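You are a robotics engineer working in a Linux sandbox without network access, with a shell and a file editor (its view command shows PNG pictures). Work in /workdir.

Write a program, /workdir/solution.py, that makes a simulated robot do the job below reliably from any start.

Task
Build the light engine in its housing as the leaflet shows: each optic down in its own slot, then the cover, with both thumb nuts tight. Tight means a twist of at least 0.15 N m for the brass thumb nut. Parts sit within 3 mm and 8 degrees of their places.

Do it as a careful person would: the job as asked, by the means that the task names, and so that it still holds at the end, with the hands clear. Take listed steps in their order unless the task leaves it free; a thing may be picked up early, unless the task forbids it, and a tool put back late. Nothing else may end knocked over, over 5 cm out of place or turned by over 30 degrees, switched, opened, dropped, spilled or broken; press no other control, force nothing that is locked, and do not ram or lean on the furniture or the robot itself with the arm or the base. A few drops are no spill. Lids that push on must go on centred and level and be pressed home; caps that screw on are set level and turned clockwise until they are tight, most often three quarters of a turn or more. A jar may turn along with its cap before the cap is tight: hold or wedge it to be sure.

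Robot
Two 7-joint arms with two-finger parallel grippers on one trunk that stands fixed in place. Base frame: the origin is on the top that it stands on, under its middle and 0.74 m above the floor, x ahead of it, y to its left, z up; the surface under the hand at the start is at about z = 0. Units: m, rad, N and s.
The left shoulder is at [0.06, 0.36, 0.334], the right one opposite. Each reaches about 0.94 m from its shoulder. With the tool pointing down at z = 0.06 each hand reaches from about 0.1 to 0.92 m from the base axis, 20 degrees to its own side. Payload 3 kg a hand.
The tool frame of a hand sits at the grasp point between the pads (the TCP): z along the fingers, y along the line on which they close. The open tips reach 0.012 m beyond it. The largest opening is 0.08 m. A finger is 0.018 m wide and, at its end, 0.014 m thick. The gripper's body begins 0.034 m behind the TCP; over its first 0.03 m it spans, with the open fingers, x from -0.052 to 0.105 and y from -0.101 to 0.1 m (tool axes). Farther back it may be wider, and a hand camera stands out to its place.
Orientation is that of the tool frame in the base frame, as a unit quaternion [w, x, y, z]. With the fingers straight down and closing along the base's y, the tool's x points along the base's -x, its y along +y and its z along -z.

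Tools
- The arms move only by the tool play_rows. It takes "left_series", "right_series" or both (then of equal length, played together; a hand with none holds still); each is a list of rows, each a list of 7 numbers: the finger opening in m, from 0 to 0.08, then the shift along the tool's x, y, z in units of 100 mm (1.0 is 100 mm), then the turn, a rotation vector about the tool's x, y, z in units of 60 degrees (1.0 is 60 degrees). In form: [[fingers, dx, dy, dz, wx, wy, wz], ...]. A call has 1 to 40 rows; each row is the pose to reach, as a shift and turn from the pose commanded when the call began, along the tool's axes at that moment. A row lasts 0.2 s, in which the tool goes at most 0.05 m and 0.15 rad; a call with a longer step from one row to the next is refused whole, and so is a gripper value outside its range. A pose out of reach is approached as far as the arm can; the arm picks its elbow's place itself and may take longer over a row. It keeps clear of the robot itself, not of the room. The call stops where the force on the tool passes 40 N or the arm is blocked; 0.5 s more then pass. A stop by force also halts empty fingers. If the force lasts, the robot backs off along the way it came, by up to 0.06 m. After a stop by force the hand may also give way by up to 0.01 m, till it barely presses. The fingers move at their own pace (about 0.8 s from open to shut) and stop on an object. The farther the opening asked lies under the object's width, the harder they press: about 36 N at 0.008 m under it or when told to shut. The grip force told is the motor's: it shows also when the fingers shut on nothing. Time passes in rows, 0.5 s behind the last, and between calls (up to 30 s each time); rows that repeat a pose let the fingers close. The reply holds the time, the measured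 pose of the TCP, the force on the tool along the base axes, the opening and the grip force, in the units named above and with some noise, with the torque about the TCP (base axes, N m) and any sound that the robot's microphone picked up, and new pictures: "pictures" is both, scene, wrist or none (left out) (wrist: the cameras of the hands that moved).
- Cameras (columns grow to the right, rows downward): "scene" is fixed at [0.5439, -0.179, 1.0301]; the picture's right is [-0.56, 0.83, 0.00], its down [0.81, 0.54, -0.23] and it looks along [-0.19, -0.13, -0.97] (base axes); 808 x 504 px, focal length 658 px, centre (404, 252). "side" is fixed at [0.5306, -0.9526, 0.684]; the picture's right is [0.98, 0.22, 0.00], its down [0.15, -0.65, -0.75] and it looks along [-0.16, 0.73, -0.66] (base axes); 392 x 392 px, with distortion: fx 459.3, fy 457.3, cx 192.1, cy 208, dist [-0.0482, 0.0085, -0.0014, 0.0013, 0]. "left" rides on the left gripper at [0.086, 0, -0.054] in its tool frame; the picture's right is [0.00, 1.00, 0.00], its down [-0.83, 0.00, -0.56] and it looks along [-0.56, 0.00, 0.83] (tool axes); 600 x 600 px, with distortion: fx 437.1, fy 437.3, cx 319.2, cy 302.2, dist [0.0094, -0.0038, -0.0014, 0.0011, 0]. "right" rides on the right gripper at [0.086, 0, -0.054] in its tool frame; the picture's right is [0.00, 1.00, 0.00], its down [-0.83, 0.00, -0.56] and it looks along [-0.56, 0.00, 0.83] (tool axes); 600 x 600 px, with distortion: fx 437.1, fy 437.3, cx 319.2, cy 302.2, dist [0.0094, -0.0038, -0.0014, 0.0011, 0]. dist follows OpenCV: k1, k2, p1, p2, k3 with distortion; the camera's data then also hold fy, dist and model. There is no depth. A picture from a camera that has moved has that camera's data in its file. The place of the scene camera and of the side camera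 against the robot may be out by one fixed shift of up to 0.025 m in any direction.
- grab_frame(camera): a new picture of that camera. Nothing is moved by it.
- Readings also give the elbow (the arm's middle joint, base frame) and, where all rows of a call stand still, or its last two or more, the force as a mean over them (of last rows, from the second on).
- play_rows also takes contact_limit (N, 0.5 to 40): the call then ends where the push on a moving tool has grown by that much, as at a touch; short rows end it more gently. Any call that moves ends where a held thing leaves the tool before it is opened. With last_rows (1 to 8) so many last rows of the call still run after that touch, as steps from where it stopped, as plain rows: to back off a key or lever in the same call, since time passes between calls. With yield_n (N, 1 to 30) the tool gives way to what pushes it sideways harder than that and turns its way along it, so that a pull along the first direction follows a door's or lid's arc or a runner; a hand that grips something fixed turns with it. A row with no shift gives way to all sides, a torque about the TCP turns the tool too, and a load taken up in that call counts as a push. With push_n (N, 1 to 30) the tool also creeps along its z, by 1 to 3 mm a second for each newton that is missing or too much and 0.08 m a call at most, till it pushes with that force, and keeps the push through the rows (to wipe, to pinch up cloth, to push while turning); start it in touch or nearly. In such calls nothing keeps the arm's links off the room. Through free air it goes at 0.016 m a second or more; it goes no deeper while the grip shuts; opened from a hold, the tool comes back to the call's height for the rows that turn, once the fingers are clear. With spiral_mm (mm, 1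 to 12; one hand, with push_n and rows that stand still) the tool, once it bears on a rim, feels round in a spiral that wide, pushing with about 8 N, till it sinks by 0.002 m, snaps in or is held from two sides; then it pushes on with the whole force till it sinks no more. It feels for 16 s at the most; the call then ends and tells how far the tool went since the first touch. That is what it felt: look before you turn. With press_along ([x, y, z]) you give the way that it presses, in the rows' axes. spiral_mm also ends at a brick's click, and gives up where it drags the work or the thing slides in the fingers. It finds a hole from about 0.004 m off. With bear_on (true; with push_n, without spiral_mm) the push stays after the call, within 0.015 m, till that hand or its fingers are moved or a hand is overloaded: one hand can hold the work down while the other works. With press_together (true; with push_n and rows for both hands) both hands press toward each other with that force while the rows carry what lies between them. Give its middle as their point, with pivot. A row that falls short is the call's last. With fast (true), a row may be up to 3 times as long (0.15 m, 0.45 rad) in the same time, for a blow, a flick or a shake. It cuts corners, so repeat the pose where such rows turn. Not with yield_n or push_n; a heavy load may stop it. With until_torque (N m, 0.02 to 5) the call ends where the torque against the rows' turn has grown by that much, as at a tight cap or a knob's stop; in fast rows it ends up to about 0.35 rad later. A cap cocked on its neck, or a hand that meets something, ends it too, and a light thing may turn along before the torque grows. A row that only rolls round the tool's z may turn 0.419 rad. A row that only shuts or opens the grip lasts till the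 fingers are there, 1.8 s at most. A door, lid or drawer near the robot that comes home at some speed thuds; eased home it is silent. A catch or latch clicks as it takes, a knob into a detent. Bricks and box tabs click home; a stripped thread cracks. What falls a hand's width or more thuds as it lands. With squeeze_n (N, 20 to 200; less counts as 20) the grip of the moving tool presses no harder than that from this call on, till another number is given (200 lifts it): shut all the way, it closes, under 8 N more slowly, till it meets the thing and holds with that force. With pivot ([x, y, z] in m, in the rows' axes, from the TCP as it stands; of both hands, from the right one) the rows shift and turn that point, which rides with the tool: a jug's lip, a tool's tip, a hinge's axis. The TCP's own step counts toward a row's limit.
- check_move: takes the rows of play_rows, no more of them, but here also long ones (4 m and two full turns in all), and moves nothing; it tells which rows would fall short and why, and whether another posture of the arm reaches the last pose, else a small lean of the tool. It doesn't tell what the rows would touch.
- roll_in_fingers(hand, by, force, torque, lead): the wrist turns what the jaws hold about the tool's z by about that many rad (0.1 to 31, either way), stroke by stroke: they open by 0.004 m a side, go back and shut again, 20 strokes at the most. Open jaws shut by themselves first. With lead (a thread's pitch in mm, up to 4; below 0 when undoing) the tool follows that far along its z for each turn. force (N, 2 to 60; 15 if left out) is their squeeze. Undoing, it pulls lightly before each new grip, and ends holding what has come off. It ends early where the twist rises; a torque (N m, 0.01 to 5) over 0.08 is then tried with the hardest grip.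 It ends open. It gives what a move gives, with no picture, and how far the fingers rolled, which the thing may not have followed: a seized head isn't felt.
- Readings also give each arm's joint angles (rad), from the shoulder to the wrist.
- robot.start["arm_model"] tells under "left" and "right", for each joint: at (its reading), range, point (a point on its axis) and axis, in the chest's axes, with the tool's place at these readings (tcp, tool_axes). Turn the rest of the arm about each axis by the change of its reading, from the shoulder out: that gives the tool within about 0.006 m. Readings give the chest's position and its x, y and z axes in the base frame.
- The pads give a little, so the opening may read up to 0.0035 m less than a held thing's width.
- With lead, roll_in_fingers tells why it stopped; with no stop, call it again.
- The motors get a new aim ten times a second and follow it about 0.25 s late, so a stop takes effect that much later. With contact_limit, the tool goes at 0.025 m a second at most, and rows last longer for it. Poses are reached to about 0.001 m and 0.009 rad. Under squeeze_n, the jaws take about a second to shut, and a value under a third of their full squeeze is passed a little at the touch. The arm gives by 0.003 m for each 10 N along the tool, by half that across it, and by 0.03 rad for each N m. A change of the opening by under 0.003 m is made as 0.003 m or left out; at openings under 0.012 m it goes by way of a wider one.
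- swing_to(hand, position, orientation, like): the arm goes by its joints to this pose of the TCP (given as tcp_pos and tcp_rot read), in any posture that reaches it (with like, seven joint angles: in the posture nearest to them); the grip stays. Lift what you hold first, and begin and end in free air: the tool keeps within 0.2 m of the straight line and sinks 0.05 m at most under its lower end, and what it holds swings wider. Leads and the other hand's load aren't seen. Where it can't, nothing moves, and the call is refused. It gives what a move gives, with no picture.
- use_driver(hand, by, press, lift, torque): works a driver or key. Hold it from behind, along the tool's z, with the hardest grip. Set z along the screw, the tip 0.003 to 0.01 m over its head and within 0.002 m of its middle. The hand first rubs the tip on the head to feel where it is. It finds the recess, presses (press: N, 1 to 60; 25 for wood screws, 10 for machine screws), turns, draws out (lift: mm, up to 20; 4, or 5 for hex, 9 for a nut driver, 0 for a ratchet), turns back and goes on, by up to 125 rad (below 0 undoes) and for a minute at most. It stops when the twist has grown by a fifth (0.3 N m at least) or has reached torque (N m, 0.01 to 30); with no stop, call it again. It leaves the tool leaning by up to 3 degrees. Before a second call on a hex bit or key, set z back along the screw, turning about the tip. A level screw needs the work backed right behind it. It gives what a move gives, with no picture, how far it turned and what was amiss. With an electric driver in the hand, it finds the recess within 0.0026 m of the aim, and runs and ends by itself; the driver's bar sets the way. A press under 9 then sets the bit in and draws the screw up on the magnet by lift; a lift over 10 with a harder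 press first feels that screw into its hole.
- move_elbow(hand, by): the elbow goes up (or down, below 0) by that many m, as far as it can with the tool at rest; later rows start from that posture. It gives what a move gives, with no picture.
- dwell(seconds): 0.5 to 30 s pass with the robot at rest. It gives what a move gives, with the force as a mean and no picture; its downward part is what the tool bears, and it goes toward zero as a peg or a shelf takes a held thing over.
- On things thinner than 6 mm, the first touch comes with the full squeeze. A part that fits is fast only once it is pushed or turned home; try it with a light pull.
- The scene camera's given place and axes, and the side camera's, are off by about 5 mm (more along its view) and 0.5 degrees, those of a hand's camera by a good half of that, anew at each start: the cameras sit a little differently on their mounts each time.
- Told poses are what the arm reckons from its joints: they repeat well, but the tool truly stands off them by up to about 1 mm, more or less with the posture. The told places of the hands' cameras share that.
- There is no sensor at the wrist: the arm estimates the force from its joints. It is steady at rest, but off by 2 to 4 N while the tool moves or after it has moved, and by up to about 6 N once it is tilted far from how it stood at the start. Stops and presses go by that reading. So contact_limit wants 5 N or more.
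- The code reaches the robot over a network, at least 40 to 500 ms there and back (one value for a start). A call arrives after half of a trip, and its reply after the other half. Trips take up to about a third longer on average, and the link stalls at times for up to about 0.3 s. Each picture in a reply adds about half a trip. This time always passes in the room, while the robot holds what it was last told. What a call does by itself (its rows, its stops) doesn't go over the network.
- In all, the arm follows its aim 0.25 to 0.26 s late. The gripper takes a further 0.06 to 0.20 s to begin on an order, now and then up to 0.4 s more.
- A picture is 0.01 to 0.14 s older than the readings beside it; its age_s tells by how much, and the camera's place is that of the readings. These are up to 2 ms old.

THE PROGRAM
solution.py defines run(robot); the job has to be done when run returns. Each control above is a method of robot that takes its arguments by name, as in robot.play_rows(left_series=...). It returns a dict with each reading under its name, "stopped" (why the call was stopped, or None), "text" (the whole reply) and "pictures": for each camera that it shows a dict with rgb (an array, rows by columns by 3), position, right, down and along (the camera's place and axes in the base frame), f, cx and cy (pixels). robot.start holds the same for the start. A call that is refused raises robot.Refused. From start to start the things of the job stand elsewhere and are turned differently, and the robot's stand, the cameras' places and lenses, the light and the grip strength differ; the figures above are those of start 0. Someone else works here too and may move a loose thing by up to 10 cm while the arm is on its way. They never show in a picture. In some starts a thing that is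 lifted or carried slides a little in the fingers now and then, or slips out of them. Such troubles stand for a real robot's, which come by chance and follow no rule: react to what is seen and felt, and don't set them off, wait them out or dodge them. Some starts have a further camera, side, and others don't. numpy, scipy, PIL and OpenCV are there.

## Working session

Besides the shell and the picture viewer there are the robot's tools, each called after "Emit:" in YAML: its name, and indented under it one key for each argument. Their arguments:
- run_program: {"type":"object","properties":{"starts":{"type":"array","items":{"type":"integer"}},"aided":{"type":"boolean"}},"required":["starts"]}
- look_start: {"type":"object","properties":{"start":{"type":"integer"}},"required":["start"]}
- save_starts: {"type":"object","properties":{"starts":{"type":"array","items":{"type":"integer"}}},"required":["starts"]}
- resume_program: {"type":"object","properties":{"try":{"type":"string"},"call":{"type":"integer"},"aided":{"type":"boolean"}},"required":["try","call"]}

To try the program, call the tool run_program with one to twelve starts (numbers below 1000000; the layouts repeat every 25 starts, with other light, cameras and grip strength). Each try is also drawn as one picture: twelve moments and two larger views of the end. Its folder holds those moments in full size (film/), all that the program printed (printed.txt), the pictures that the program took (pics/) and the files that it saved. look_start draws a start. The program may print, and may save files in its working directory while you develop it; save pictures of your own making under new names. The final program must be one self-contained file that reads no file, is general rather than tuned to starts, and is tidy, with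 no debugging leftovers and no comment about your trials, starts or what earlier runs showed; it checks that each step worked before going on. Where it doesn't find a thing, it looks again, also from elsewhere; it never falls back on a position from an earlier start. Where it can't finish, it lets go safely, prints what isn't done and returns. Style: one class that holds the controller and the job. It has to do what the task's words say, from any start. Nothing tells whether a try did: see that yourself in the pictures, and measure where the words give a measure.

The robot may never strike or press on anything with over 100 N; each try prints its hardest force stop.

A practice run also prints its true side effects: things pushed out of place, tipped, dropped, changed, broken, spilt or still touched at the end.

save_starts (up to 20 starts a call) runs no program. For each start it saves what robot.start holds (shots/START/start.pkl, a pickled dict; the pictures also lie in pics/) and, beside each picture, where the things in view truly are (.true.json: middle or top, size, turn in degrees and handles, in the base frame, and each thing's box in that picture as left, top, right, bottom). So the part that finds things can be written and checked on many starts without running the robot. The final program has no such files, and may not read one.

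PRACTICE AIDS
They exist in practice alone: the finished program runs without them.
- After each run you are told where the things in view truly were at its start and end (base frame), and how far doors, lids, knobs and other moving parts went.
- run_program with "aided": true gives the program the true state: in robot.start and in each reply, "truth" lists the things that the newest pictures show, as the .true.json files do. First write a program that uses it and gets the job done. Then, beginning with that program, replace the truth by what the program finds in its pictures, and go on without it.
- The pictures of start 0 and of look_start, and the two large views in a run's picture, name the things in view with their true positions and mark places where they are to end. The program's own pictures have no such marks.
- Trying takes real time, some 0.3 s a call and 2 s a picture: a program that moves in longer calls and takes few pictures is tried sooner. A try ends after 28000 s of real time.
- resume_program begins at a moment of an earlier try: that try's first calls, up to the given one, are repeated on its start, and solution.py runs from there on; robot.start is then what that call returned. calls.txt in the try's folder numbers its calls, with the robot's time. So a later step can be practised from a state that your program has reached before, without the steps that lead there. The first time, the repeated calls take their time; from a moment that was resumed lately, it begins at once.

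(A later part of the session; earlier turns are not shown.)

```bash
cd /workdir && cat build.py && cat src/a_geom.py src/b_shapes.py
```

```text
import sys,glob,re
mode=sys.argv[1] if len(sys.argv)>1 else 'dev'
s=''.join(open(f).read() for f in sorted(glob.glob('/workdir/src/[a-z]_*.py')))
if mode=='final': s=''.join(l for l in s.splitlines(True) if '#DEV' not in l)
else:
    s+=open('/workdir/dev/hooks.py').read()
    for f in sys.argv[2:]: s+=open(f).read()
compile(s,'solution.py','exec'); open('/workdir/solution.py','w').write(s); print(len(s.splitlines()),'lines')
"""Builds the light engine: sixteen optics into their slots, the cover, two thumb nuts.

Every thing is described by a few convex solids. These serve to find it in a
picture, to fit its outline there, and to keep hands and loads clear of it.
Lengths are in millimetres, angles in degrees, poses are 4 x 4 matrices.
"""

from contextlib import suppress
from functools import lru_cache
from itertools import chain, islice, product
from types import SimpleNamespace as Record

import cv2
import numpy as np
from numpy.linalg import inv, norm
from scipy.optimize import least_squares
from scipy.spatial import ConvexHull
from scipy.spatial.transform import Rotation

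# ---------------------------------------------------------------- geometry

CORNERS = np.array(list(product((-1.0, 1.0), repeat=3)))
DOWN = np.diag([-1.0, 1.0, -1.0, 1.0])


def shift(x=0.0, y=0.0, z=0.0):
    pose = np.eye(4)
    pose[:3, 3] = x, y, z
    return pose


def turn(axis, degrees):
    i, j = {"x": (1, 2), "y": (2, 0), "z": (0, 1)}[axis]
    cos, sin = np.cos(np.radians(degrees)), np.sin(np.radians(degrees))
    pose = np.eye(4)
    pose[i, i], pose[i, j], pose[j, i], pose[j, j] = cos, -sin, sin, cos
    return pose


def level(x, y, z=0.0, yaw=0.0):
    return shift(x, y, z) @ turn("z", yaw)


def nudge(step):
    """The pose of a shift and a rotation vector, given as six numbers."""
    pose = shift(*step[:3])
    pose[:3, :3] = Rotation.from_rotvec(step[3:], degrees=True).as_matrix()
    return pose


def step_of(pose):
    return np.r_[pose[:3, 3], Rotation.from_matrix(pose[:3, :3]).as_rotvec(degrees=True)]


def between(start, goal, pace=40.0):
    """Poses along the straight way to the goal, one for each row of a move."""
    step = step_of(inv(start) @ goal)
    count = int(max(norm(step[:3]) / pace, norm(step[3:]) / 8)) + 1
    return [start @ nudge(step * (index + 1) / count) for index in range(count)]


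def carry(pose, points):
    return np.asarray(points) @ pose[:3, :3].T + pose[:3, 3]


def unit(vectors):
    return vectors / np.sqrt(np.square(vectors).sum(axis=-1, keepdims=True) + 1e-18)


def yaw_of(pose):
    return np.degrees(np.arctan2(pose[1, 0], pose[0, 0]))


def slant(pose):
    return np.degrees(np.arccos(np.clip(pose[2, 2], -1, 1)))


def distance(a, b):
    return norm(a[:3, 3] - b[:3, 3])


def angle(a, b):
    return np.degrees(np.arccos(np.clip((np.sum(a[:3, :3] * b[:3, :3]) - 1) / 2, -1, 1)))


def boxes_of(shape, pose):
    """Boxes are a pair of arrays: their poses and their half sizes."""
    return pose @ shape.frames, shape.halves


def joined(groups):
    groups = [(np.zeros((0, 4, 4)), np.zeros((0, 3))), *groups]
    return np.concatenate([g[0] for g in groups]), np.concatenate([g[1] for g in groups])


def lowest(frames, halves):
    return np.min(frames[:, 2, 3] - np.sum(np.abs(frames[:, 2, :3]) * halves, axis=1))


def clearance(these, those, enough=40.0):
    """A lower bound of the gap between two sets of boxes, by separating axes."""
    (frames_a, halves_a), (frames_b, halves_b) = these, those
    apart = frames_a[:, None, :3, 3] - frames_b[None, :, :3, 3]
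    outside = np.abs(np.einsum("abi,bij->abj", apart, frames_b[:, :3, :3])) - halves_b
    rough = norm(np.maximum(outside, 0), axis=2) - norm(halves_a, axis=1)[:, None]
    a, b = np.nonzero(rough < enough)
    if not len(a):
        return enough
    axes_a, axes_b = frames_a[a, :3, :3], frames_b[b, :3, :3]
    rows_a, rows_b = axes_a.transpose(0, 2, 1), axes_b.transpose(0, 2, 1)
    crossed = np.cross(rows_a[:, :, None], rows_b[:, None]).reshape(-1, 9, 3)
    axes = np.concatenate([rows_a, rows_b, unit(crossed + 1e-7)], axis=1)
    gaps = (np.abs(axes @ apart[a, b, :, None])
            - np.abs(axes @ axes_a) @ halves_a[a, :, None]
            - np.abs(axes @ axes_b) @ halves_b[b, :, None])
    return min(enough, gaps.max(axis=(1, 2)).min())


def laid(form, pose, height=0.0):
    """The nearest pose in which a shape lies at rest on a level surface."""
    facets = ConvexHull(form.points - form.middle).equations
    axis = np.argmax(np.abs(pose[2, :3]))
    base = pose[:3, :3] @ facets[np.argmax(facets[:, axis] / facets[:, 3] * pose[2, axis]), :3]
    middle = carry(pose, form.middle)
    lean = unit(np.cross(base, (0, 0, -1))) * np.degrees(np.arccos(min(-base[2], 1)))
    pose = nudge([*middle, *lean]) @ shift(*-middle) @ pose
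    return shift(z=height - carry(pose, form.points)[:, 2].min()) @ pose


def grounded(form, pose):
    """The pose with the same turn in which a shape touches the table with its middle over the origin."""
    return shift(*-carry(pose, form.middle)[:2], -carry(pose, form.points)[:, 2].min()) @ pose


def rests_of(form):
    """The six ways in which a shape can lie on the table: upright first, upside down last."""
    turns = [turn(axis, degrees) for axis, degrees in zip("xxxyyx", (0, 90, -90, 90, -90, 180))]
    return [laid(form, pose @ shift(*-form.middle)) for pose in turns]


def tipped(form, rest):
    """A way to lie and, for a stubby shape, the poses on an edge from which it drops into it."""
    size = np.ptp(carry(rest, form.points), axis=0)
    leaning = [turn(axis, degrees) @ rest for axis, degrees in product("xy", (-13, 13)) if size.min() > .55 * size[2]]
    return [shift(z=-carry(pose, form.points)[:, 2].min()) @ pose for pose in (rest, *leaning)]


def sunk(form, pose, covered):
    """The pose in which a shape that sinks straight down meets a box or the table."""
    while (gap := min(lowest(*boxes_of(form, pose)), clearance(boxes_of(form, pose), covered))) > .5:
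        pose = shift(z=-gap) @ pose
    return pose


def top_foremost(form, pose, before):
    """Of the two ends of a plain plate that has toppled, takes the one for its top that likely is."""
    way = carry(pose, form.middle) - carry(before, form.middle)
    if pose[:3, 2] @ (before[:3, 2] + .5 * unit(way * (1, 1, 0))) > 0:
        return pose
    return pose @ shift(*2 * form.middle) @ turn("x", 180)


def rests_on(form, pose, covered, leeway):
    """Tells whether a shape could lie so: it touches the table or a box and cuts into neither."""
    frames, halves = boxes_of(form, pose)
    height = carry(pose, form.points)[:, 2].min()
    large = [array[covered[1].max(axis=1) > 8] for array in covered]
    return (min(height, clearance((frames, form.cores), large) + 1) > -leeway
            and min(height, clearance((frames, halves), covered)) < leeway)


def blocked(eye, points, boxes, margin=0.0):
    """Tells for each box and each point whether the box stands between it and the eye."""
    result = np.zeros((len(boxes[0]), len(points)), bool)
    rays = (points - eye).T
    for row, frame, half in zip(result, *boxes):
        origin = ((eye - frame[:3, 3]) @ frame[:3, :3])[:, None]
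        pace = 1 / (frame[:3, :3].T @ rays + 1e-9)
        middle, spread = -origin * pace, (half + margin)[:, None] * np.abs(pace)
        enters, leaves = (middle - spread).max(axis=0), (middle + spread).min(axis=0)
        row[:] = (enters < leaves) & (enters < 1) & (leaves > 0)
    return result


# ---------------------------------------------------------------- shapes

# Colours are ratios to the colour of the table.
BLACK, DARK, GREY, WHITE = (.22, .22, .22), (.4, .4, .4), (.85, .87, .85), (1.45, 1.45, 1.45)
SILVER, GLASS, CYAN = (1.3, 1.32, 1.28), (1.2, 1.3, 1.3), (1.25, 1.38, 1.4)
BEIGE, BRASS = (1.2, 1.15, 1.05), (1.65, 1.3, .48)
RED, GREEN, BLUE = (1.25, .28, .28), (.28, .8, .36), (.25, .45, .95)
ORANGE, PINK = (1.1, .5, .25), (1.4, .65, .9)
YELLOW, PURPLE = (1.4, 1.15, .25), (.65, .35, 1.0)


def solid(frame, half, points, colour, outline):
    """outline tells what shows of the solid's outline: None, all of it ("plain"),
    its long "sides", or the long sides of "bright" paint on a darker ground.
    """
    return Record(frame=frame, half=np.array(half, float), points=carry(frame, points),
                  colour=colour, outline=outline)


def block(xs, ys, zs, colour=GREY, outline=None, bevel=0.0, at=np.eye(4)):
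    low, high = np.sort([xs, ys, zs]).T
    half = (high - low) / 2
    points = np.concatenate([CORNERS * (half - bevel * (1 - axis)) for axis in np.eye(3)])
    return solid(at @ shift(*(low + half)), half, np.unique(points, axis=0), colour, outline)


def drum(radius, zs, colour=GREY, outline=None, at=np.eye(4)):
    half = (zs[1] - zs[0]) / 2
    points = [(radius * np.cos(a), radius * np.sin(a), z)
              for a in np.radians(np.arange(0, 360, 10)) for z in (-half, half)]
    return solid(at @ shift(z=zs[0] + half), (radius, radius, half), points, colour, outline)


def column(radius, zs, at=np.eye(4)):
    """An eight-sided stand-in for a round obstacle."""
    return [block(span(2 * radius), span(.83 * radius), zs, at=at @ turn("z", yaw))
            for yaw in (0, 45, 90, 135)]


def span(size):
    return -size / 2, size / 2


def shape(solids, period=360):
    """period is the turn about z after which the shape looks the same; 0 if it is round."""
    points = np.concatenate([s.points for s in solids])
    return Record(solids=solids, period=period, points=points,
                  middle=(points.min(axis=0) + points.max(axis=0)) / 2,
                  frames=np.array([s.frame for s in solids]),
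                  halves=np.array([s.half for s in solids]),
                  cores=np.array([s.half * ((.7, .7, 1) if len(s.points) > 24 else 1) for s in solids]))


# Flat optics: width, thickness and colour.
PLATES = {
    "red panel": (28, 6, RED), "green panel": (28, 6, GREEN), "blue panel": (28, 6, BLUE),
    "mirror": (42, 5, SILVER), "relay lens": (28, 6, ORANGE),
    "pink splitter": (42, 5, PINK), "yellow splitter": (42, 5, YELLOW),
    "lens array": (36, 6, GLASS), "ultraviolet filter": (36, 5, PURPLE),
    "condenser": (36, 8, BLACK), "converter": (36, 8, BRASS),
}
FLOOR, GUIDE_TOP, POST_TOP, STUD_TOP = 12.0, 27.0, 50.5, 63.0
COVER_THICKNESS = 4.0
SURFACES = (0, COVER_THICKNESS, 8, FLOOR, POST_TOP + COVER_THICKNESS)
# A nut meets its thread at this height over the cover; it is held at NUT_PINCH over its foot.
THREAD_HEIGHT, THREAD_PITCH, NUT_PINCH = 4.8, .8, 16.5

# The leaflet's steps in order, each with its place in the housing. The housing's
# origin lies under the prism; x runs away from the lamp, y away from the objective.
STEPS = [
    ("prism", level(0, 0, FLOOR)),
    ("red panel", level(24, 0, FLOOR, 90)),
    ("green panel", level(0, 24, FLOOR)),
    ("blue panel", level(-24, 0, FLOOR, 90)),
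    ("mirror", level(-53, 0, FLOOR, -45)),
    ("mirror", level(53, 0, FLOOR, 45)),
    ("mirror", level(53, 68, FLOOR, -45)),
    ("relay lens", level(53, 34, FLOOR)),
    ("pink splitter", level(0, 68, FLOOR, -45)),
    ("yellow splitter", level(-53, 68, FLOOR, -45)),
    ("lens array", level(-170, 68, FLOOR, 90)),
    ("lens array", level(-146, 68, FLOOR, 90)),
    ("ultraviolet filter", level(-194, 68, FLOOR, 90)),
    ("condenser", level(-96, 68, FLOOR, 90)),
    ("converter", level(-122, 68, FLOOR, 90)),
    ("objective", level(0, -53, FLOOR)),
    ("cover", level(-62, 68, POST_TOP)),
    ("nut", level(-211, 68, POST_TOP + COVER_THICKNESS)),
    ("nut", level(87, 68, POST_TOP + COVER_THICKNESS)),
]
OPTICS = 16

# The rack has a holder made to measure for each flat optic.
RACK_ROWS = {
    -33: ("mirror", "green panel", "lens array", "pink splitter", "relay lens",
          "ultraviolet filter", "mirror"),
    33: ("condenser", "red panel", "yellow splitter", "lens array", "blue panel",
         "mirror", "converter"),
}
HOLDERS = [(name, level(x, 32 * (index - 3), 8))
           for x, row in RACK_ROWS.items() for index, name in enumerate(row)]


def guides(width, thickness, height, at, colour):
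    return [block((side * (width / 2 - 3.7), side * (width / 2 + 3.3)), span(thickness + 6.6),
                  (0, height), colour, at=at) for side in (-1, 1)]


def plate_solids(name, at=np.eye(4)):
    width, thickness, colour = PLATES[name]
    if "panel" in name:
        windows = [block(span(19), (y, y), (11, 26), WHITE, "sides", at=at) for y in span(thickness + .2)]
        return [block(span(width), span(thickness), (0, 37), WHITE, "plain", 1.3, at),
                block(span(18), span(4.6), (35, 51), colour, "plain", 1, at), *windows]
    return [block(span(width), span(thickness), (0, 38), colour, "plain", .8, at)]


def housing_shape():
    solids = [block((-232, 109), (37, 99), (0, 8), WHITE, bevel=1.2),
              block((-82, 82), (-75, 37), (0, 8), WHITE, bevel=1.2),
              block((-219, 96), (41, 95), (8, FLOOR), DARK),
              block((-79, 79), (-33, 41), (8, FLOOR), DARK),
              block((-26, 26), (-75, -33), (8, FLOOR), DARK, "plain", .5)]
    walls = [((-219, 96), (92, 95)), ((-219, -76), (41, 44)), ((76, 96), (41, 44)),
             ((-79, -76), (-33, 41)), ((76, 79), (-33, 41)),
             ((-79, -27), (-33, -30)), ((27, 79), (-33, -30))]
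    solids += [block(xs, ys, (FLOOR, 22), BLACK) for xs, ys in walls]
    beams = [((-189, -176), (67, 69), WHITE), ((-164, -152), (67, 69), WHITE),
             ((-140, -129), (67, 69), WHITE), ((-115, -103), (67, 69), WHITE),
             ((-89, -62), (67, 69), WHITE), ((-44, -9), (67, 69), YELLOW),
             ((9, 44), (67, 69), RED), ((-54, -52), (9, 59), BLUE), ((-1, 1), (30, 59), GREEN),
             ((52, 54), (9, 28), RED), ((52, 54), (40, 59), RED),
             ((-44, -30), (-1, 1), BLUE), ((30, 44), (-1, 1), RED)]
    solids += [block(xs, ys, (FLOOR + .1, FLOOR + .1), colour, "bright") for xs, ys, colour in beams]
    for name, place in STEPS:
        if name in PLATES:
            width, thickness, colour = PLATES[name]
            solids += guides(width, thickness, GUIDE_TOP - FLOOR, place, DARK)
            if colour is not BLACK:
                solids.append(block(span(width), span(thickness + 3), (.2, .2), colour, "bright", at=place))
        elif name == "nut":
            foot = shift(*place[:2, 3])
            solids += [drum(6.5, (FLOOR, POST_TOP), DARK, at=foot),
                       drum(2.5, (POST_TOP, STUD_TOP), SILVER, at=foot)]
    solids += guides(44, 5, 12, level(0, -25, FLOOR), DARK)
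    solids += [block((8.3, 16.3), (8.3, 16.3), (FLOOR, 19), DARK, at=turn("z", yaw))
               for yaw in (0, 90, 180, 270)]
    return shape(solids)


def rack_shape():
    solids = [block(span(128), span(224), (0, 8), BEIGE, "plain", 1.2)]
    for name, place in HOLDERS:
        solids += guides(*PLATES[name][:2], 9, place, BEIGE)
    return shape(solids)


@lru_cache(maxsize=256)
def hand_shape(gap):
    """The gripper in the tool frame: the fingers first, then its body and camera."""
    fingers = [block(span(width), (side * (gap / 2 + inner), side * (gap / 2 + outer)), zs)
               for side in (-1, 1)
               for width, inner, outer, zs in ((18, 0, 14.5, (-7, 12)), (19, 8, 20, (-15, -7)),
                                               (21, 10, 25, (-24, -15)), (21, 10, 27, (-36, -24)))]
    body = [block(span(42), span(202), (-50, -34)), block(span(50), span(206), (-125, -50)),
            block((-52, 0), span(38), (-88, -42)),
            block((-16, 16), span(34), (-24, 3), at=HAND_CAMERA),
            block((20, 92), span(14), (-100, -68))]
    return Record(frames=np.array([s.frame for s in fingers + body]),
                  halves=np.array([s.half for s in fingers + body]))


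FINGER_BOXES = 8
CAMERA_TILT = 34.0
HAND_CAMERA = shift(86, 0, -54) @ turn("y", -CAMERA_TILT)
HOUSING, RACK = housing_shape(), rack_shape()
EASEL = shift(z=6) @ turn("x", 57)
LEAFLET = shape([block(span(420), (0, 297), (-2, 0), outline="plain", at=EASEL)])
MAST = shape(column(50, (0, 50)) + column(46, (50, 88))
             + [block((-112, 76), span(58), (88, 110)),
                block(span(36), span(36), (0, 900), at=shift(z=105) @ turn("y", -13))])
OUT_OF_BOUNDS = shape([block(span(4000), (460, 900), (0, 1500))])
ARM_BASE = shape(column(76, (0, 60)) + column(68, (60, 240)) + column(120, (240, 400))
                 + [block((-155, 0), span(190), (0, 80))])


def pinch(point, axis, width, cost=0.0):
    """A firm hold on an upright part: the pads meet at the point, closing along the axis."""
    return Record(point=np.array(point, float), axis=np.array(axis, float), width=width, cost=cost)


def part_kinds():
    """For each kind of part its shape, its pinches and how deep it sinks into its place."""
    across, through = (1, 0, 0), (0, 1, 0)
    kinds = {}
    for name, (width, thickness, _) in PLATES.items():
        height, thickness = (50, 4.4) if "panel" in name else (30, thickness)
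        pinches = [pinch((0, y, 29), across, width, abs(y)) for y in (0, -3, 3)]
        pinches += [pinch((x, 0, height), through, thickness, 12 + abs(x)) for x in (0, -3, 3)]
        kinds[name] = Record(shape=shape(plate_solids(name), 180), pinches=pinches, depth=15)
    cross = [block(span(33), span(1), (34.1, 34.1), PINK, "sides", at=turn("z", yaw)) for yaw in (45, 135)]
    kinds["prism"] = Record(
        shape=shape([block(span(26), span(26), (0, 34), CYAN, "plain", .8), *cross], 90),
        pinches=[pinch((0, 0, 26), axis, 26) for axis in (across, through)], depth=7)
    barrel = shift(z=20) @ turn("x", -90)
    kinds["objective"] = Record(
        shape=shape([block(span(44), (25.5, 30.5), (0, 40), GREY, "plain", .8),
                     drum(13.25, (8.7, 25.5), BLACK, "sides", barrel),
                     drum(15, (-9, 8.7), BLACK, "sides", barrel),
                     drum(16, (-5.8, -4.2), SILVER, "plain", barrel),
                     drum(16.75, (-30, -9), DARK, "plain", barrel),
                     block(span(20), (-18, -10), (0, 7), BLACK, "plain", .8)]),
        pinches=[pinch((0, -15, 22), across, 33.5), pinch((0, 28, 32), across, 44, 10)], depth=12)
    ribs = [block(span(260), (side * 17, side * 19), (COVER_THICKNESS, 6.5), DARK) for side in (-1, 1)]
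    kinds["cover"] = Record(
        shape=shape([block(span(316), span(46), (0, COVER_THICKNESS), DARK, "plain"),
                     block(span(70), span(10), (COVER_THICKNESS, 18), DARK, "plain", 1.5), *ribs], 180),
        pinches=[pinch((x, 0, 19.5), through, 10, abs(x) / 2) for x in (0, -13, 13, -26, 26)], depth=12.5)
    kinds["nut"] = Record(
        shape=shape([drum(7, (0, 5), BRASS, "plain"), drum(11, (5, 16), BRASS, "plain"),
                     drum(11, (16, 16.1), BRASS, "plain"), drum(2.3, (16.1, 16.2), BLACK, "plain")], 0),
        pinches=[pinch((0, 0, NUT_PINCH), turn("z", yaw)[:3, 0], 22) for yaw in range(0, 180, 30)], depth=3.7)
    return kinds


KINDS = part_kinds()
# Two lines across the top of the objective's ribbed ring: opposite its foot, and beside that.
RIB_LINES = [[(x, y, 20 + np.sqrt(16.75 ** 2 - x ** 2)) for x in np.arange(-6, 6.1, .5)] for y in (-14.5, -22)]
```

```bash
cd /workdir && cat src/c_vision.py
```

```text
# ---------------------------------------------------------------- vision


def project(view, points, frame=None):
    """Pixels of points in the base frame."""
    frame = view.frame if frame is None else frame
    local = (points - frame[:3, 3]) @ frame[:3, :3]
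    depth = np.maximum(local[..., 2], 1.0)
    x, y = local[..., 0] / depth, local[..., 1] / depth
    k1, k2, p1, p2, k3 = view.dist
    u, v = np.clip(x, -1, 1), np.clip(y, -1, 1)
    r = u * u + v * v
    gain = 1 + r * (k1 + r * (k2 + r * k3))
    return np.stack([view.fx * (x * gain + 2 * p1 * u * v + p2 * (r + 2 * u * u)) + view.cx,
                     view.fy * (y * gain + p1 * (r + 2 * v * v) + 2 * p2 * u * v) + view.cy], axis=-1)


def inside(view, pixels, border=3):
    size = np.array(view.image.shape[1::-1])
    return ((pixels > border) & (pixels < size - 1 - border)).all(axis=-1)


def colours_at(image, pixels):
    return cv2.remap(image, pixels.astype(np.float32), None, cv2.INTER_LINEAR,
                     borderMode=cv2.BORDER_REPLICATE)


def tones(ratios):
    """Lightness and two hues, all of them zero for the bare table."""
    red, green, blue = np.moveaxis(np.log((np.asarray(ratios, np.float32) + .25) / 1.25), -1, 0)
    return np.stack([(red + green + blue) / 3, 2 * (red - green), red + green - 2 * blue], axis=-1)


def table_colour(view, covered):
    """The commonest colour of the bench in front of the robot."""
    points = np.array(list(product(range(100, 600, 10), range(-450, 450, 10), [0.0])))
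    points = points[inside(view, project(view, points))]
    points = points[~blocked(view.frame[:3, 3], points, covered).any(axis=0)]
    colours = colours_at(view.image, project(view, points)[None]) if len(points) > 50 else view.image
    return np.median(colours, axis=(0, 1)) + .1


def plan_view(view, centre, radius, cell, covered):
    """The picture laid onto the table, as tones; what the covered boxes hide is blanked."""
    steps = np.arange(-int(radius / cell), int(radius / cell) + 1) * cell
    grid = np.stack(np.broadcast_arrays(centre[0] + steps, centre[1] + steps[:, None], 0.0), axis=-1)
    eye = view.frame[:3, 3]
    pixels = project(view, grid)
    seen = inside(view, pixels) & (norm(grid[..., :2] - eye[:2], axis=-1) < 1.7 * eye[2])
    thin = max(1, round(4 / cell))
    clear = seen[::thin, ::thin].copy()
    clear[clear] = ~blocked(eye, grid[::thin, ::thin][clear], covered, 3.0).any(axis=0)
    seen &= np.kron(clear, np.ones((thin, thin), bool))[:len(steps), :len(steps)]
    if seen.sum() < 100:
        return None
    blur = max(.4, .4 * cell * view.fx / eye[2])
    flat = colours_at(cv2.GaussianBlur(view.image, (0, 0), blur), pixels)
    values = tones(flat / view.table)
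    bare = seen & (np.abs(values[..., 0]) < .4) & (norm(values[..., 1:], axis=-1) < .12)
    window = (int(120 / cell),) * 2
    share = cv2.blur(bare.astype(np.float32), window)[..., None]
    values -= cv2.blur(values * bare[..., None], window) / (share + .02)
    return Record(values=values * seen[..., None], grid=grid, cell=cell, eye=eye, seen=seen)


def sketch(form, pose, plan, anchor, half):
    """Draws a shape as the plan view would show it; gives its tones and the area around it."""
    image = np.zeros((2 * half + 1, 2 * half + 1, 4), np.float32)
    eye = plan.eye
    points = carry(pose, form.points)
    cast = eye[:2] + (points[:, :2] - eye[:2]) * eye[2] / np.maximum(eye[2] - points[:, 2:], 20)
    pixels = np.round(((cast - anchor) / plan.cell + half) * 16).astype(np.int32)
    cuts = np.cumsum([len(s.points) for s in form.solids])[:-1]
    groups, heights = np.split(pixels, cuts), np.split(points[:, 2], cuts)
    lit, shaded = tones(np.multiply.outer([1, .55], [s.colour for s in form.solids])).tolist()
    centres = carry(pose, form.frames[:, :3, 3])
    for index in np.argsort(centres[:, 2] - .001 * norm(centres - eye, axis=1)):
        corners = groups[index]
        if form.solids[index].outline == "plain":
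            cv2.fillConvexPoly(image, cv2.convexHull(corners), (*shaded[index], 1), cv2.LINE_8, 4)
            corners = corners[heights[index] > heights[index].max() - 2]
        cv2.fillConvexPoly(image, cv2.convexHull(corners), (*lit[index], 1), cv2.LINE_8, 4)
    area = cv2.dilate(image[..., 3], cv2.getStructuringElement(cv2.MORPH_ELLIPSE, (9, 9)))
    return cv2.GaussianBlur(image[..., :3], (0, 0), .6), area


def detect(view, form, centre, radius, covered, rest=np.eye(4), sweep=360):
    """Seeks a shape that lies on the table as in rest, turned by up to sweep degrees.

    Gives (likeness, pose) pairs, the best first.
    """
    points = carry(rest, form.points)
    size, height = norm(points[:, :2], axis=1).max(), min(points[:, 2].max(), 50)
    cell = float(np.clip(size / 20, 1.5, 5))
    half = int((size + 1.2 * points[:, 2].max()) / cell) + 6
    tile = int(np.clip(3 * cell * view.frame[2, 3] / height, 20, 250) / cell)
    plan = plan_view(view, centre, radius + (half + 2) * cell, cell, covered)
    if plan is None:
        return []
    energy = np.sum(plan.values ** 2, axis=-1)
    weight = np.where(plan.seen, 1, min(1, 30 / size)).astype(np.float32)
    stir = cv2.blur(energy, (int(size / cell) + 1,) * 2)
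    last = len(energy) - half - 1

    def match(row, col, reach, yaws):
        top, left = max(row - reach, half), max(col - reach, half)
        window = np.s_[top - half:min(row + reach, last) + half + 1,
                       left - half:min(col + reach, last) + half + 1]
        anchor, found = plan.grid[row, col, :2], []
        for yaw in yaws:
            image, area = sketch(form, level(*anchor, 0, yaw) @ rest, plan, anchor, half)
            shared = cv2.matchTemplate(plan.values[window], image, cv2.TM_CCORR)
            total = (cv2.matchTemplate(energy[window], area, cv2.TM_CCORR)
                     + cv2.matchTemplate(weight[window], np.sum(image ** 2, axis=-1), cv2.TM_CCORR))
            _, best, _, (x, y) = cv2.minMaxLoc(2 * shared / total)
            found.append((best, top + y, left + x, yaw))
        return max(found)

    pace = float(np.clip(1200 / size, 7.5, 22.5))
    starts = range(min(half + tile, len(energy) // 2), last + tile, 2 * tile)
    turns = np.arange(0, np.clip(form.period, 1, sweep), pace)
    rough = [match(min(row, last), min(col, last), tile, turns)
             for row, col in product(starts, repeat=2)
             if stir[max(row - tile, 0):row + tile, max(col - tile, 0):col + tile].max() > .012]
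    results = []
    for _, row, col, yaw in sorted(rough, reverse=True)[:4]:
        likeness, row, col, yaw = match(row, col, 6, yaw + pace * np.linspace(-.75, .75, 7))
        results.append((likeness, level(*plan.grid[row, col], yaw) @ rest))
    return sorted(results, key=lambda result: -result[0])


def detect_leaflet(views, housing):
    """The pose behind the housing with paper on the sheet's lower half and none around it."""
    dice = np.random.default_rng(0)
    spots = dice.uniform((-260, -50, 0), (260, 150, 0), (500, 3))
    on_sheet, spots = (np.abs(spots[:, 0]) < 210) & (spots[:, 1] > 0), carry(EASEL, spots)
    maps = []
    for view in views:
        light, red, yellow = np.moveaxis(tones(cv2.blur(view.image, (3, 3)) / view.table), -1, 0)
        paper, table = (yellow > .15) & (np.abs(red) < .3), (yellow < .08) & (np.abs(light) < .25)
        maps.append(np.pad(np.dstack([paper, table])[1:-1, 1:-1], ((1, 1), (1, 1), (0, 0))))
    best = np.array([-60.0, 190, 0, 0])
    for scale in (1, .4, .15, .05):
        trials = best + scale * dice.standard_normal((1000, 4)) * (80, 60, 0, 8)
        points = np.array([carry(housing @ level(*trial), spots) for trial in trials])
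        paper, table = np.moveaxis(sum(colours_at(np.float32(marks), project(view, points))
                                       for view, marks in zip(views, maps)), -1, 0)
        best = trials[np.argmax(np.where(on_sheet, paper - .5 * table, -paper).sum(axis=1))]
    return housing @ level(*best)


def outline_samples(view, form, pose, covered):
    """Visible points on the outlines of a shape's solids, with their outward normals."""
    points, tangents, owners = [], [], []
    for index, piece in enumerate(form.solids):
        if not piece.outline:
            continue
        corners = project(view, carry(pose, piece.points))
        ring = cv2.convexHull(corners.astype(np.float32), returnPoints=False)[:, 0]
        starts, ends = piece.points[ring], piece.points[np.roll(ring, -1)]
        lengths = norm(ends - starts, axis=1)
        pitch = 4 * distance(pose @ piece.frame, view.frame) / view.fx
        marks = np.arange(pitch / 2, lengths.sum(), pitch)
        side = np.searchsorted(np.cumsum(lengths), marks)
        share = ((np.cumsum(lengths)[side] - marks) / lengths[side])[:, None]
        keep = (lengths[side] > 11.5) | (piece.outline == "plain")
        points.append((starts[side] * share + ends[side] * (1 - share))[keep])
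        tangents.append(unit(ends - starts)[side][keep])
        owners.append(np.full(keep.sum(), index))
    points, tangents, owners = map(np.concatenate, (points, tangents, owners))
    world, eye = carry(pose, points), view.frame[:3, 3]
    pixels = project(view, world)
    normals = unit(project(view, carry(pose, points + tangents)) - pixels)[:, ::-1] * (1, -1)
    own = blocked(eye, world, boxes_of(form, pose), -.05)
    own[owners, np.arange(len(owners))] = False
    keep = inside(view, pixels) & ~own.any(axis=0) & ((world - eye) @ view.frame[:3, 2] > 20)
    keep[keep] = ~blocked(eye, world[keep] + 2 * unit(eye - world[keep]), covered, .5).any(axis=0)
    return Record(points=points[keep], tangents=tangents[keep], pixels=pixels[keep], normals=normals[keep],
                  outlines=np.array([s.outline for s in form.solids])[owners[keep]],
                  colours=np.array([s.colour for s in form.solids])[owners[keep]])


def same_hue(seen, painted):
    """Tells where colours in a picture may be those of a paint, in light or in shade."""
    seen, painted = tones(seen)[..., 1:], tones(painted)[..., 1:]
    return np.min([norm(seen - depth * painted, axis=-1) for depth in np.arange(.4, 1.9, .2)], axis=0) < .4


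def hues_agree(view, samples):
    """Tells for each sample whether the picture has the solid's hue just inside the outline."""
    seen = colours_at(view.image, samples.pixels[:, None] - np.c_[2:5] * samples.normals[:, None])
    return same_hue(seen.mean(axis=1) / view.table, samples.colours) | (samples.outlines != "plain")


def edge_strengths(view, samples, offsets):
    """How sharply the picture changes at each offset along each sample's normal."""
    reach = np.r_[offsets[0] - 1, offsets[0] - .5, offsets, offsets[-1] + .5, offsets[-1] + 1]
    line = samples.pixels[:, None] + reach[:, None] * samples.normals[:, None]
    along = (samples.normals[:, ::-1] * (1, -1))[:, None]
    profile = np.mean([colours_at(view.image, line + k * along) for k in (-2, -1, 0, 1, 2)], axis=0)
    profile = np.sqrt(profile / view.table + .1)
    change = profile[:, :-4] - profile[:, 4:]
    lighter = change.mean(axis=2)
    strength = np.sqrt(lighter ** 2 + 2 * np.sum((change - lighter[..., None]) ** 2, axis=2))
    return np.where((samples.outlines == "bright")[:, None] & (lighter < 0), 0, strength)


def edge_peaks(strength, offsets):
    """The exact offset of each local maximum, and its worth from 0 to 1."""
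    before, here, after = strength[:, :-2], strength[:, 1:-1], strength[:, 2:]
    peak = (here >= before) & (here > after) & (here > .012)
    exact = offsets[1:-1] + .25 * (before - after) / np.minimum(before - 2 * here + after, -1e-6) * peak
    rival = cv2.dilate(here, np.ones((1, 13), np.uint8))
    return exact, peak * here / (here + .03) * np.sqrt(here / (rival + 1e-6))


def fit(views, form, pose, slack, covered):
    """Moves a shape until its outline lies on the edges in the pictures.

    slack holds the doubt about the pose along and about the base axes. In the result,
    support is the part of the outline that met an edge, share the part that met an
    unexplained edge of the right hue, and proof grows with the length of these.
    """
    pivot, slack = shift(*carry(pose, form.middle)), np.asarray(slack, float)
    dice = np.random.default_rng(0)
    step, result = np.zeros(6), Record(pose=pose, support=0.0, proof=0.0, share=0.0, count=0, matches=[])
    for stage in range(4):
        current = pivot @ nudge(step * slack) @ inv(pivot) @ pose
        seen = [(v, outline_samples(v, form, current, joined([covered, v.robot]))) for v in views]
        seen = [(view, samples) for view, samples in seen if len(samples.points)]
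        if sum(len(samples.points) for _, samples in seen) < 12:
            return result
        moves = [pivot @ nudge((step + .01 * e) * slack) @ inv(pivot) @ pose for e in np.eye(6)]
        slopes = np.concatenate([
            np.stack([np.sum((project(view, carry(m, s.points)) - s.pixels) * s.normals, axis=1)
                      for m in moves], axis=1) * 100 for view, s in seen])
        spread = (1.0, .3, 0, 0)[stage]
        reach = int(np.clip(2.5 * spread * norm(slopes, axis=1).max(), 6, 60))
        offsets = np.arange(-reach, reach + .1, .5)
        exact, worth = edge_peaks(np.concatenate([edge_strengths(*pair, offsets) for pair in seen]), offsets)
        rows, change = np.arange(len(worth)), np.zeros(6)
        for scale, blur in ((spread, 1.8), (spread / 3, 1.2), (spread / 8, .8)) if spread else ():
            field = np.max([np.roll(worth, k, axis=1) * np.exp(-(k / 2 / blur) ** 2 / 2)
                            for k in range(-8, 9)], axis=0)
            field[:, [0, -1]] = 0
            trials = np.vstack([change, change + scale * dice.standard_normal((3000, 6))])
            some = rows[::len(rows) // 300 + 1]
            cells = np.clip(np.round(2 * (trials @ slopes[some].T + reach)) - 1, 0, worth.shape[1] - 1)
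            merit = field[some, cells.astype(int)].mean(axis=1)
            change = trials[np.argmax(merit - .004 * np.sum((step + trials)[:, slack > 0] ** 2, axis=1))]
        for width in (1.5, 1.0, .7, .7):
            misses = exact - (slopes @ change)[:, None]
            best = np.argmax(worth * np.exp(-(misses / (2 * width)) ** 2 / 2), axis=1)
            miss, target = misses[rows, best], exact[rows, best]
            weight = worth[rows, best] / (1 + (miss / width) ** 2) ** 2
            normal = slopes.T @ (slopes * weight[:, None]) + np.eye(6)
            change = np.linalg.solve(normal, slopes.T @ (weight * target) - step)
        step = step + change
    met = (np.abs(miss) < 1.2) & (worth[rows, best] > .3)
    cuts = np.cumsum([len(samples.points) for _, samples in seen])[:-1]
    matches = [Record(view=view, points=s.points[ok], normals=s.normals[ok],
                      pixels=(s.pixels + offset[:, None] * s.normals)[ok])
               for (view, s), ok, offset in zip(seen, np.split(met, cuts), np.split(target, cuts))]
    telling = [1 - colours_at(view.mask, s.pixels[None])[0] for view, s in seen]
    sure = np.array([weight @ (ok & hues_agree(*pair)) for weight, ok, pair in zip(telling, np.split(met, cuts), seen)])
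    told = np.array([weight.sum() for weight in telling])
    share = .7 * sure.sum() / (told.sum() + 10) + .3 * np.min((sure + 5) / (told + 8))
    return Record(pose=pivot @ nudge(step * slack) @ inv(pivot) @ pose, support=met.mean(),
                  proof=told.sum() * (share - .45), share=share, count=len(met), matches=matches)


def masked(view, filled, framed):
    """A view that disregards the filled boxes and makes little of the edges of the framed ones."""
    mask = np.zeros(view.image.shape[:2], np.float32)
    for (frames, halves), fill in ((framed, False), (filled, True)):
        for frame, half in zip(frames, 1.03 * halves + .5 if fill else halves):
            corners = carry(frame, CORNERS * half)
            if carry(inv(view.frame), corners)[:, 2].min() < 10:
                continue
            pixels = np.round(project(view, corners)).astype(np.int32)
            if fill:
                cv2.fillConvexPoly(mask, cv2.convexHull(pixels), 1)
            else:
                cv2.polylines(mask, [pixels[[0, 1, 3, 2, 0, 4, 5, 1, 3, 7, 5, 4, 6, 2, 6, 7]]], False, .7, 3)
    return Record(**{**vars(view), "mask": mask})


def edge_maps(view, colour, blur):
    """For each of eight directions, how near each pixel lies to an edge of the colour across it."""
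    ratios = cv2.GaussianBlur(view.image, (0, 0), 1) / view.table
    telling = cv2.dilate(np.float32(same_hue(ratios, colour)), np.ones((7, 7))) * (1 - view.mask)
    down, right = np.gradient(np.sqrt(ratios + .1), axis=(0, 1))
    straight, skew = (cv2.GaussianBlur(term.sum(axis=2), (0, 0), 1.5)
                      for term in (right ** 2 - down ** 2, 2 * right * down))
    strength, direction = np.hypot(straight, skew) * telling, np.arctan2(skew, straight) / 2
    maps = []
    for way in np.arange(8) * np.pi / 8:
        edges = strength / (strength + 6e-5) * np.exp(-(np.sin(direction - way) / .3) ** 2)
        near = cv2.GaussianBlur(cv2.dilate(edges, np.ones((int(blur) | 1,) * 2, np.uint8)), (0, 0), .6 * blur)
        maps.append((near - .7 * cv2.blur(near, (int(12 * blur),) * 2)) * (1 - view.mask))
    return np.pad(np.float32(maps)[:, 1:-1, 1:-1], ((0, 0), (1, 1), (1, 1)))


def rough_poses(views, form, centre, covered, turns, count):
    """Poses round a centre, turned in any of the given ways, whose outline lies near edges."""
    poses = [grounded(form, pose) for pose in turns]
    tiles = carry(shift(*centre[:2]), list(product((-80, 0, 80), (-80, 0, 80), [10])))
    grid = np.array(list(product(range(-38, 40, 4), range(-38, 40, 4), (-10, -2, 3, 9, 17, 44))))
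    merits = np.zeros((len(tiles), len(poses), len(grid)), np.float32)
    for view in views:
        maps = edge_maps(view, form.solids[0].colour, 2.5 * view.fx / norm(view.frame[:3, 3] - centre))
        stride, strokes = (1, maps.shape[2]), []
        for pose in poses:
            samples = outline_samples(view, form, shift(*centre[:2]) @ pose, joined([]))
            some = np.arange(24) * len(samples.points) // 24
            strokes.append(carry(pose, [samples.points[some], (samples.points + samples.tangents)[some]]))
        for tile, merit in zip(tiles, merits):
            starts, ends = np.moveaxis(project(view, tile + strokes), 1, 0)
            x, y = np.moveaxis(ends - starts, -1, 0)
            ways = np.round(np.arctan2(x, -y) * 8 / np.pi).astype(int) % 8
            offsets = np.round(starts - project(view, tile)).astype(int) @ stride + ways * maps[0].size
            anchors = np.round(project(view, tile + grid)).astype(int)
            seen, anchors = inside(view, anchors, 20), anchors @ stride
            for row, offset in zip(merit, offsets):
                row += maps.take(offset[:, None] + anchors, mode="clip").mean(axis=0) * seen
    best, spots = merits.max(axis=2), []
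    for tile, index in zip(*np.unravel_index(np.argsort(-best, axis=None)[:3000], best.shape)):
        spot = tiles[tile] + grid[merits[tile, index].argmax()]
        if len(spots) < count and sum(norm((spot - other)[:2]) < 12 for other in spots) < 4:
            if rests_on(form, shift(*spot) @ poses[index], covered, 7):
                spots.append(spot)
                yield shift(*spot) @ poses[index]


def any_poses(views, form, centre, covered):
    """Rough poses of a shape that has fallen: lying flat, or turned any way."""
    flat = [turn("z", yaw) @ rest for rest in rests_of(form) for yaw in range(0, 360, 8)]
    leaning = [nudge([0, 0, 0, *spin]) for spin in Rotation.random(2000, 0).as_rotvec(degrees=True)]
    return [*rough_poses(views, form, centre, covered, flat, 12),
            *rough_poses(views, form, centre, covered, leaning, 24)]


def settle(views, form, guesses, covered):
    """The best fit from any of the guesses, also tried in the quarter turns that look alike."""
    def best(poses, slack, earlier=()):
        fits = [*earlier, *(fit(views, form, pose, slack, covered) for pose in poses)]
        return sorted((found for found in fits if rests_on(form, found.pose, covered, 2.5)),
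                      key=lambda found: -found.proof)

    def flat(poses):
        poses = (laid(form, pose, height) for pose in poses for height in SURFACES)
        return [pose for pose in poses if rests_on(form, pose, covered, 1)]

    size = np.ptp(form.points, axis=0)
    turns = [nudge([*form.middle, *quarter.as_rotvec(degrees=True)]) @ shift(*-form.middle)
             for quarter in Rotation.create_group("O") if np.abs(np.abs(quarter.apply(size)) - size).max() < 11]
    dice, slack = np.random.default_rng(0), np.array([2, 2, 2.5, *[min(6, 400 / size.max())] * 3])
    fits = best(flat(guesses), slack * (1, 1, .2, .1, .1, 1), best(guesses, 1.3 * slack))
    fits = best([found.pose for found in fits[:6]], slack, fits)
    for _ in range(3):
        jolts = [shift(*form.middle) @ nudge(dice.normal(0, 1.3 * slack)) @ shift(*-form.middle) for _ in range(8)]
        fits = best([found.pose @ jolt for found in fits[:2] for jolt in jolts], slack, fits)
        others = [found.pose @ other for found in fits[:1] for other in turns]
        fits = best(flat(others), slack * (1, 1, .2, .1, .1, 1), best(others, slack, fits))
    return (*best([found.pose for found in fits[:6]], .3 * slack), Record(pose=None, share=0.0, proof=0.0))[0]


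def right_way_up(views, form, pose):
    """Corrects the pose of a lying objective: its foot is on top if it hides the ring's ribs."""
    over = shift(*form.middle) @ turn("y", 180) @ shift(*-form.middle)
    upright = max(pose, pose @ over, key=lambda way: way[2, 2])
    lines = carry(upright, RIB_LINES)
    at_foot, beside = sum(np.diff(colours_at(view.image, project(view, lines)).mean(axis=2)).std(axis=1)
                          for view in views)
    return upright if at_foot > .55 * beside else upright @ over
```

```bash
cd /workdir && cat src/d_arm.py
```

```text
# ---------------------------------------------------------------- arms

STAND_OFF, LIFT, SLIDE, PAD = 45.0, 34.0, 14.0, 9.0


def polar(arm, pose):
    """A tool pose as bearing and radius from the shoulder, height, wrist twist and lean."""
    x, y = pose[:2, 3] - arm.shoulder[:2]
    bearing = np.degrees(np.arctan2(y, x))
    local = turn("z", -bearing) @ pose @ DOWN
    lean = unit(np.array([-local[1, 2], local[0, 2], 0])) * slant(local)
    twist = (yaw_of(nudge([0, 0, 0, *-lean]) @ local) - arm.twist + 180) % 360 - 180
    return np.array([bearing, np.hypot(x, y), pose[2, 3], twist, *lean[:2]])


def from_polar(arm, place):
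    bearing, radius, height, twist, *lean = place
    return (level(*arm.shoulder[:2], 0, bearing) @ nudge([radius, 0, height, *lean, 0])
            @ turn("z", twist + arm.twist) @ DOWN)


def arc(arm, start, goal):
    """Poses between two polar places, two for each row of a move."""
    change = goal - start
    length = norm([np.radians(change[0]) * max(start[1], goal[1]), *change[1:3]])
    leaning = np.radians(norm(start[4:]) + norm(goal[4:]))
    spin = abs(change[0] + change[3]) + norm(change[4:]) + abs(change[0]) * leaning
    count = 2 * int(np.ceil(max(length / 44, spin / 8)))
    return [from_polar(arm, start + change * (index + 1) / count) for index in range(count)]


def posture(arm, pose):
    """Where wrist and elbow are for a tool pose, with the elbow up.

    The strain is 0 for a pose in easy reach and rises to 1 where a joint is at its end.
    """
    axis = pose[:3, 2]
    top = pose[:3, 3] - 207 * axis
    ahead = forearm = unit((top - arm.shoulder) * (1, 1, 0))
    for _ in range(3):
        heading = forearm + .7 * ahead
        offset = unit(heading - (heading @ axis) * axis)
        wrist = top - 88 * offset
        stretch, along = norm(wrist - arm.shoulder), unit(wrist - arm.shoulder)
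        up = unit((0, 0, 1) - along[2] * along)
        run = min((327 ** 2 - 393 ** 2 + stretch ** 2) / (2 * stretch), 327)
        rise = np.sqrt(max(327 ** 2 - run ** 2, 0))
        dip = np.arctan2(rise, stretch - run) + np.radians(12)
        forearm = np.cos(dip) * along - np.sin(dip) * up
    bend = np.degrees(np.arctan2(forearm @ offset, forearm @ axis))
    twist = np.degrees(np.arctan2(-offset @ pose[:3, 1], -offset @ pose[:3, 0]))
    strain = max(0, (236 - stretch) / 18, (stretch - 660) / 45, (-15 - bend) / 15,
                 (abs((twist - arm.twist + 180) % 360 - 180) - 125) / 30)
    return Record(wrist=wrist, elbow=arm.shoulder + run * along + rise * up, strain=strain)


def strain(arm, *poses):
    return max(posture(arm, pose).strain for pose in poses)


def limb(start, end, radius):
    along = unit(end - start)
    across = unit(np.cross(along, (.01, .02, 1)))
    frame = shift(*(start + end) / 2)
    frame[:3, :3] = np.transpose([along, across, np.cross(along, across)])
    return frame[None], np.array([[norm(end - start) / 2 + .7 * radius, radius, radius]])


def link_boxes(arm, pose, elbow=None):
    """The links of an arm; unless it is given, the elbow is taken to be up."""
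    joints = posture(arm, pose)
    elbow = joints.elbow if elbow is None else elbow
    return joined([limb(*carry(pose, [(0, 0, -165), (0, 0, -250)]), 65),
                   limb(joints.wrist, elbow, 75), limb(elbow, arm.shoulder, 75)])


def arm_boxes(arm, pose, gap, elbow):
    return joined([boxes_of(hand_shape(gap), pose), link_boxes(arm, pose, elbow)])


def effort(arm, tool, gap, gap_at, leeway=0.0):
    """How awkward it is for an arm to take or leave something at a pose."""
    worst = strain(arm, tool, tool @ shift(z=-STAND_OFF), shift(z=LIFT) @ tool)
    if worst >= 1:
        return np.inf
    free = leeway + min(gap_at(tool @ shift(z=-back), gap) for back in (0, 20))
    return 20 * worst + 25 / free if free > .9 else np.inf


def route(arm, start, goal, gap_at):
    """A free way that rises, swings round the shoulder and sinks to the goal.

    Low ways that rise and sink straight are tried first, then ever wider detours.
    """
    limits = [(end, gap_at(end) - 1) for end in (start, goal)]
    strained = max(1, strain(arm, start) + .2)

    def free(pose, margin):
        needed = min(gap + .2 * norm((pose - end)[:2, 3]) + .1 * angle(pose, end) for end, gap in limits)
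        return strain(arm, pose) < strained and gap_at(pose) >= min(needed, margin)

    def passable(here, there, margin):
        poses = arc(arm, here, there)[::-1]
        return all(free(pose, margin) for first in (0, 2, 1, 3) for pose in poses[first::4])

    ends = np.array([polar(arm, start), polar(arm, goal)])
    dice, reached = np.random.default_rng(0), ([], [])
    for scatter, height in product(np.arange(0, 1.2, .1) ** .5, (0, 100, 125, 160, 220, 320, 440)):
        margin = 10 - 5 * scatter
        tops = ends + scatter * (dice.standard_normal((2, 6)) * (9, 70, 0, 0, 0, 0)
                                 + dice.uniform(0, .5, (2, 6)) * (ends[::-1] - ends))
        tops[:, 2] = np.maximum(ends[:, 2], height)
        for side, top in enumerate(tops):
            if not passable(ends[side], top, margin):
                continue
            reached[side].append(top)
            for other in sorted(reached[1 - side][::-1], key=lambda place: abs(place[2] - top[2]))[:3]:
                if passable(top, other, margin):
                    stops = [ends[0], *((other, top) if side else (top, other)), ends[1]]
                    legs = [arc(arm, *pair) for pair in zip(stops, stops[1:])]
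                    return [pose for leg in legs for pose in leg[1::2] + leg[-1:]] or [goal]
    return None


def around(pose):
    """One-pose legs a little to each side of a pose."""
    return [[shift(x, y, -3) @ pose] for x, y in ((6, 0), (0, 6), (-6, 0), (0, -6))]


def camera_pose(target, heading, tilt, range_):
    """The tool pose that puts the target in the middle of the hand's picture."""
    return level(*target, heading) @ DOWN @ turn("y", tilt) @ inv(
        shift(*carry(HAND_CAMERA, (0, 0, range_))))


def above_table(tool, gap):
    return slant(tool @ DOWN) < 66 and lowest(*boxes_of(hand_shape(gap), tool)) > .9


def clear_of(form, pose, tool, gap):
    return clearance(boxes_of(hand_shape(gap + 2), tool), boxes_of(form, pose)) > .9


@lru_cache(maxsize=None)
def firm_grips(name):
    """The tool poses, in an upright part's frame, that hold it well enough to build it in."""
    kind, grips = KINDS[name], []
    for hold, sign, tilt in product(kind.pinches, (1, -1), (0,) if name == "nut" else range(-30, 31, 15)):
        yaw = np.degrees(np.arctan2(-sign * hold.axis[0], sign * hold.axis[1]))
        for rise in range(5):
            tool = level(*hold.point, yaw) @ shift(z=rise) @ DOWN @ turn("y", tilt)
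            if name == "nut" or clear_of(kind.shape, np.eye(4), tool, hold.width):
                grips.append(Record(pose=tool, width=hold.width, least=hold.width, cost=hold.cost + abs(tilt) / 2))
                break
    return grips


def face_pairs(form, pose):
    """Opposite faces of a shape's solids that the pads can meet, squarely or held level."""
    for yaw, (piece, core), axis in product(range(0, 1 if form.period else 90, 15), zip(form.solids, form.cores), range(3)):
        like = pose @ turn("z", yaw)
        frame, half = like @ piece.frame, core.copy()
        if axis < 2 and core[0] < piece.half[0]:
            half[axis], half[1 - axis] = piece.half[axis], .01
        normal = frame[:3, axis]
        if piece.half.min() > 1.5 and half[axis] < 36 and abs(normal[2]) < .7:
            for closing in (normal, unit(normal * (1, 1, 0)))[:1 + (half[axis] > 8 and .06 < abs(normal[2]) < .42)]:
                yield Record(pose=like, middle=frame[:3, 3], spans=(frame[:3, :3] * half).T, axis=axis, closing=closing)


def bites(faces, tool, shifts):
    """For each shift of a tool pose, how far the lesser of the pads reaches onto its face."""
    pad, edges = tool[:3, [0, 2]].T * PAD, np.delete(faces.spans, faces.axis, axis=0)
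    sides = np.vstack([pad, edges])
    ways = unit(np.cross(sides, faces.closing)).T
    reach = np.abs(sides @ ways).sum(axis=0) - np.abs(faces.spans[faces.axis] @ ways)
    return np.min(reach - np.abs((carry(tool, (0, 0, 12 - PAD)) + shifts - faces.middle) @ ways), axis=-1)


def loose_grips(form, pose):
    """The tool poses, in a shape's frame, that catch enough of it as it lies to shift it."""
    grips, heights = [], np.arange(45, -10, -.25)
    for faces, tilt in product(face_pairs(form, pose), (0, 15, -15, 28, -28, 43, -43, 50, -50, 60, -60)):
        up = unit((0, 0, 1) - faces.closing * faces.closing[2])
        side, tool = np.cross(up, faces.closing), shift(*faces.middle)
        tool[:3, :3] = np.transpose([side, faces.closing, -up])
        tool = tool @ turn("y", tilt)
        least, width = 2 * norm(faces.spans[faces.axis]), np.ceil(2 * np.abs(faces.spans @ faces.closing).sum() - .1)
        for offset in range(-35, 36, 5):
            shifts = offset * side + heights[:, None] * up
            reached = bites(faces, tool, shifts)
            for bite in (3.7, 6, 11):
                moved = shift(*shifts[np.argmax(reached >= bite)]) @ tool
                if reached.max() >= bite and clear_of(form, faces.pose, moved, width):
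                    lever = norm((carry(moved, (0, 0, PAD)) - carry(pose, form.middle))[:2])
                    cost = (60 + 2 * lever) / bite + slant(tool @ DOWN) / 2 + abs(width - least) + 5 * (least < 9)
                    grips += [Record(pose=inv(pose) @ way, width=width, least=least, cost=cost)
                              for way in (moved, moved @ turn("z", 180)) if above_table(way, width + 6)]
    return sorted(grips, key=lambda grip: grip.cost)


def rough_grips(form, pose):
    """The tool poses, in a shape's frame, that close round whatever sticks up; it may turn in them."""
    grid = np.array(list(product(np.linspace(-1, 1, 13), repeat=3)))
    points = np.concatenate([carry(frame, grid * half) for frame, half in zip(*boxes_of(form, pose))])
    for yaw, tilt, offset in product(range(0, 360, 15), (0, 25, -25), range(-16, 17, 8)):
        tool = level(*carry(pose, form.middle), yaw) @ DOWN @ turn("y", tilt) @ shift(x=offset)
        slab = carry(inv(tool), points)
        slab = slab[np.abs(slab[:, 0]) < PAD + 1]
        for bite in (6, 10, 15) if len(slab) and np.ptp(slab[:, 0]) > PAD else ():
            caught = slab[slab[:, 2] < slab[:, 2].min() + bite + 1]
            low, high = caught[:, 1].min(), caught[:, 1].max()
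            skew = caught[caught[:, 1] < low + 1].mean(axis=0) - caught[caught[:, 1] > high - 1].mean(axis=0)
            moved, width = tool @ shift(0, (low + high) / 2, slab[:, 2].min() + bite - 12), np.ceil(high - low + 2)
            if width < 72 and above_table(moved, width + 6) and clear_of(form, pose, moved, width):
                yield Record(pose=inv(pose) @ moved, width=width, least=4,
                             cost=30 + 120 / bite + 2 * norm(skew[::2]) + abs(offset) + abs(tilt) / 2)


def likes_of(part, pose):
    """The poses in which a part looks the same as in the given one."""
    return [pose @ turn("z", yaw) for yaw in range(0, 360, part.form.period or 30)]


def sits_at(part, pose, place):
    """Tells whether a part in a pose is as good as at a place."""
    off = norm(carry(pose, part.form.middle) - carry(place, part.form.middle))
    turned = min(angle(pose, like) for like in likes_of(part, place)) if part.form.period else slant(inv(place) @ pose)
    return off < 2.5 and turned < 6
```

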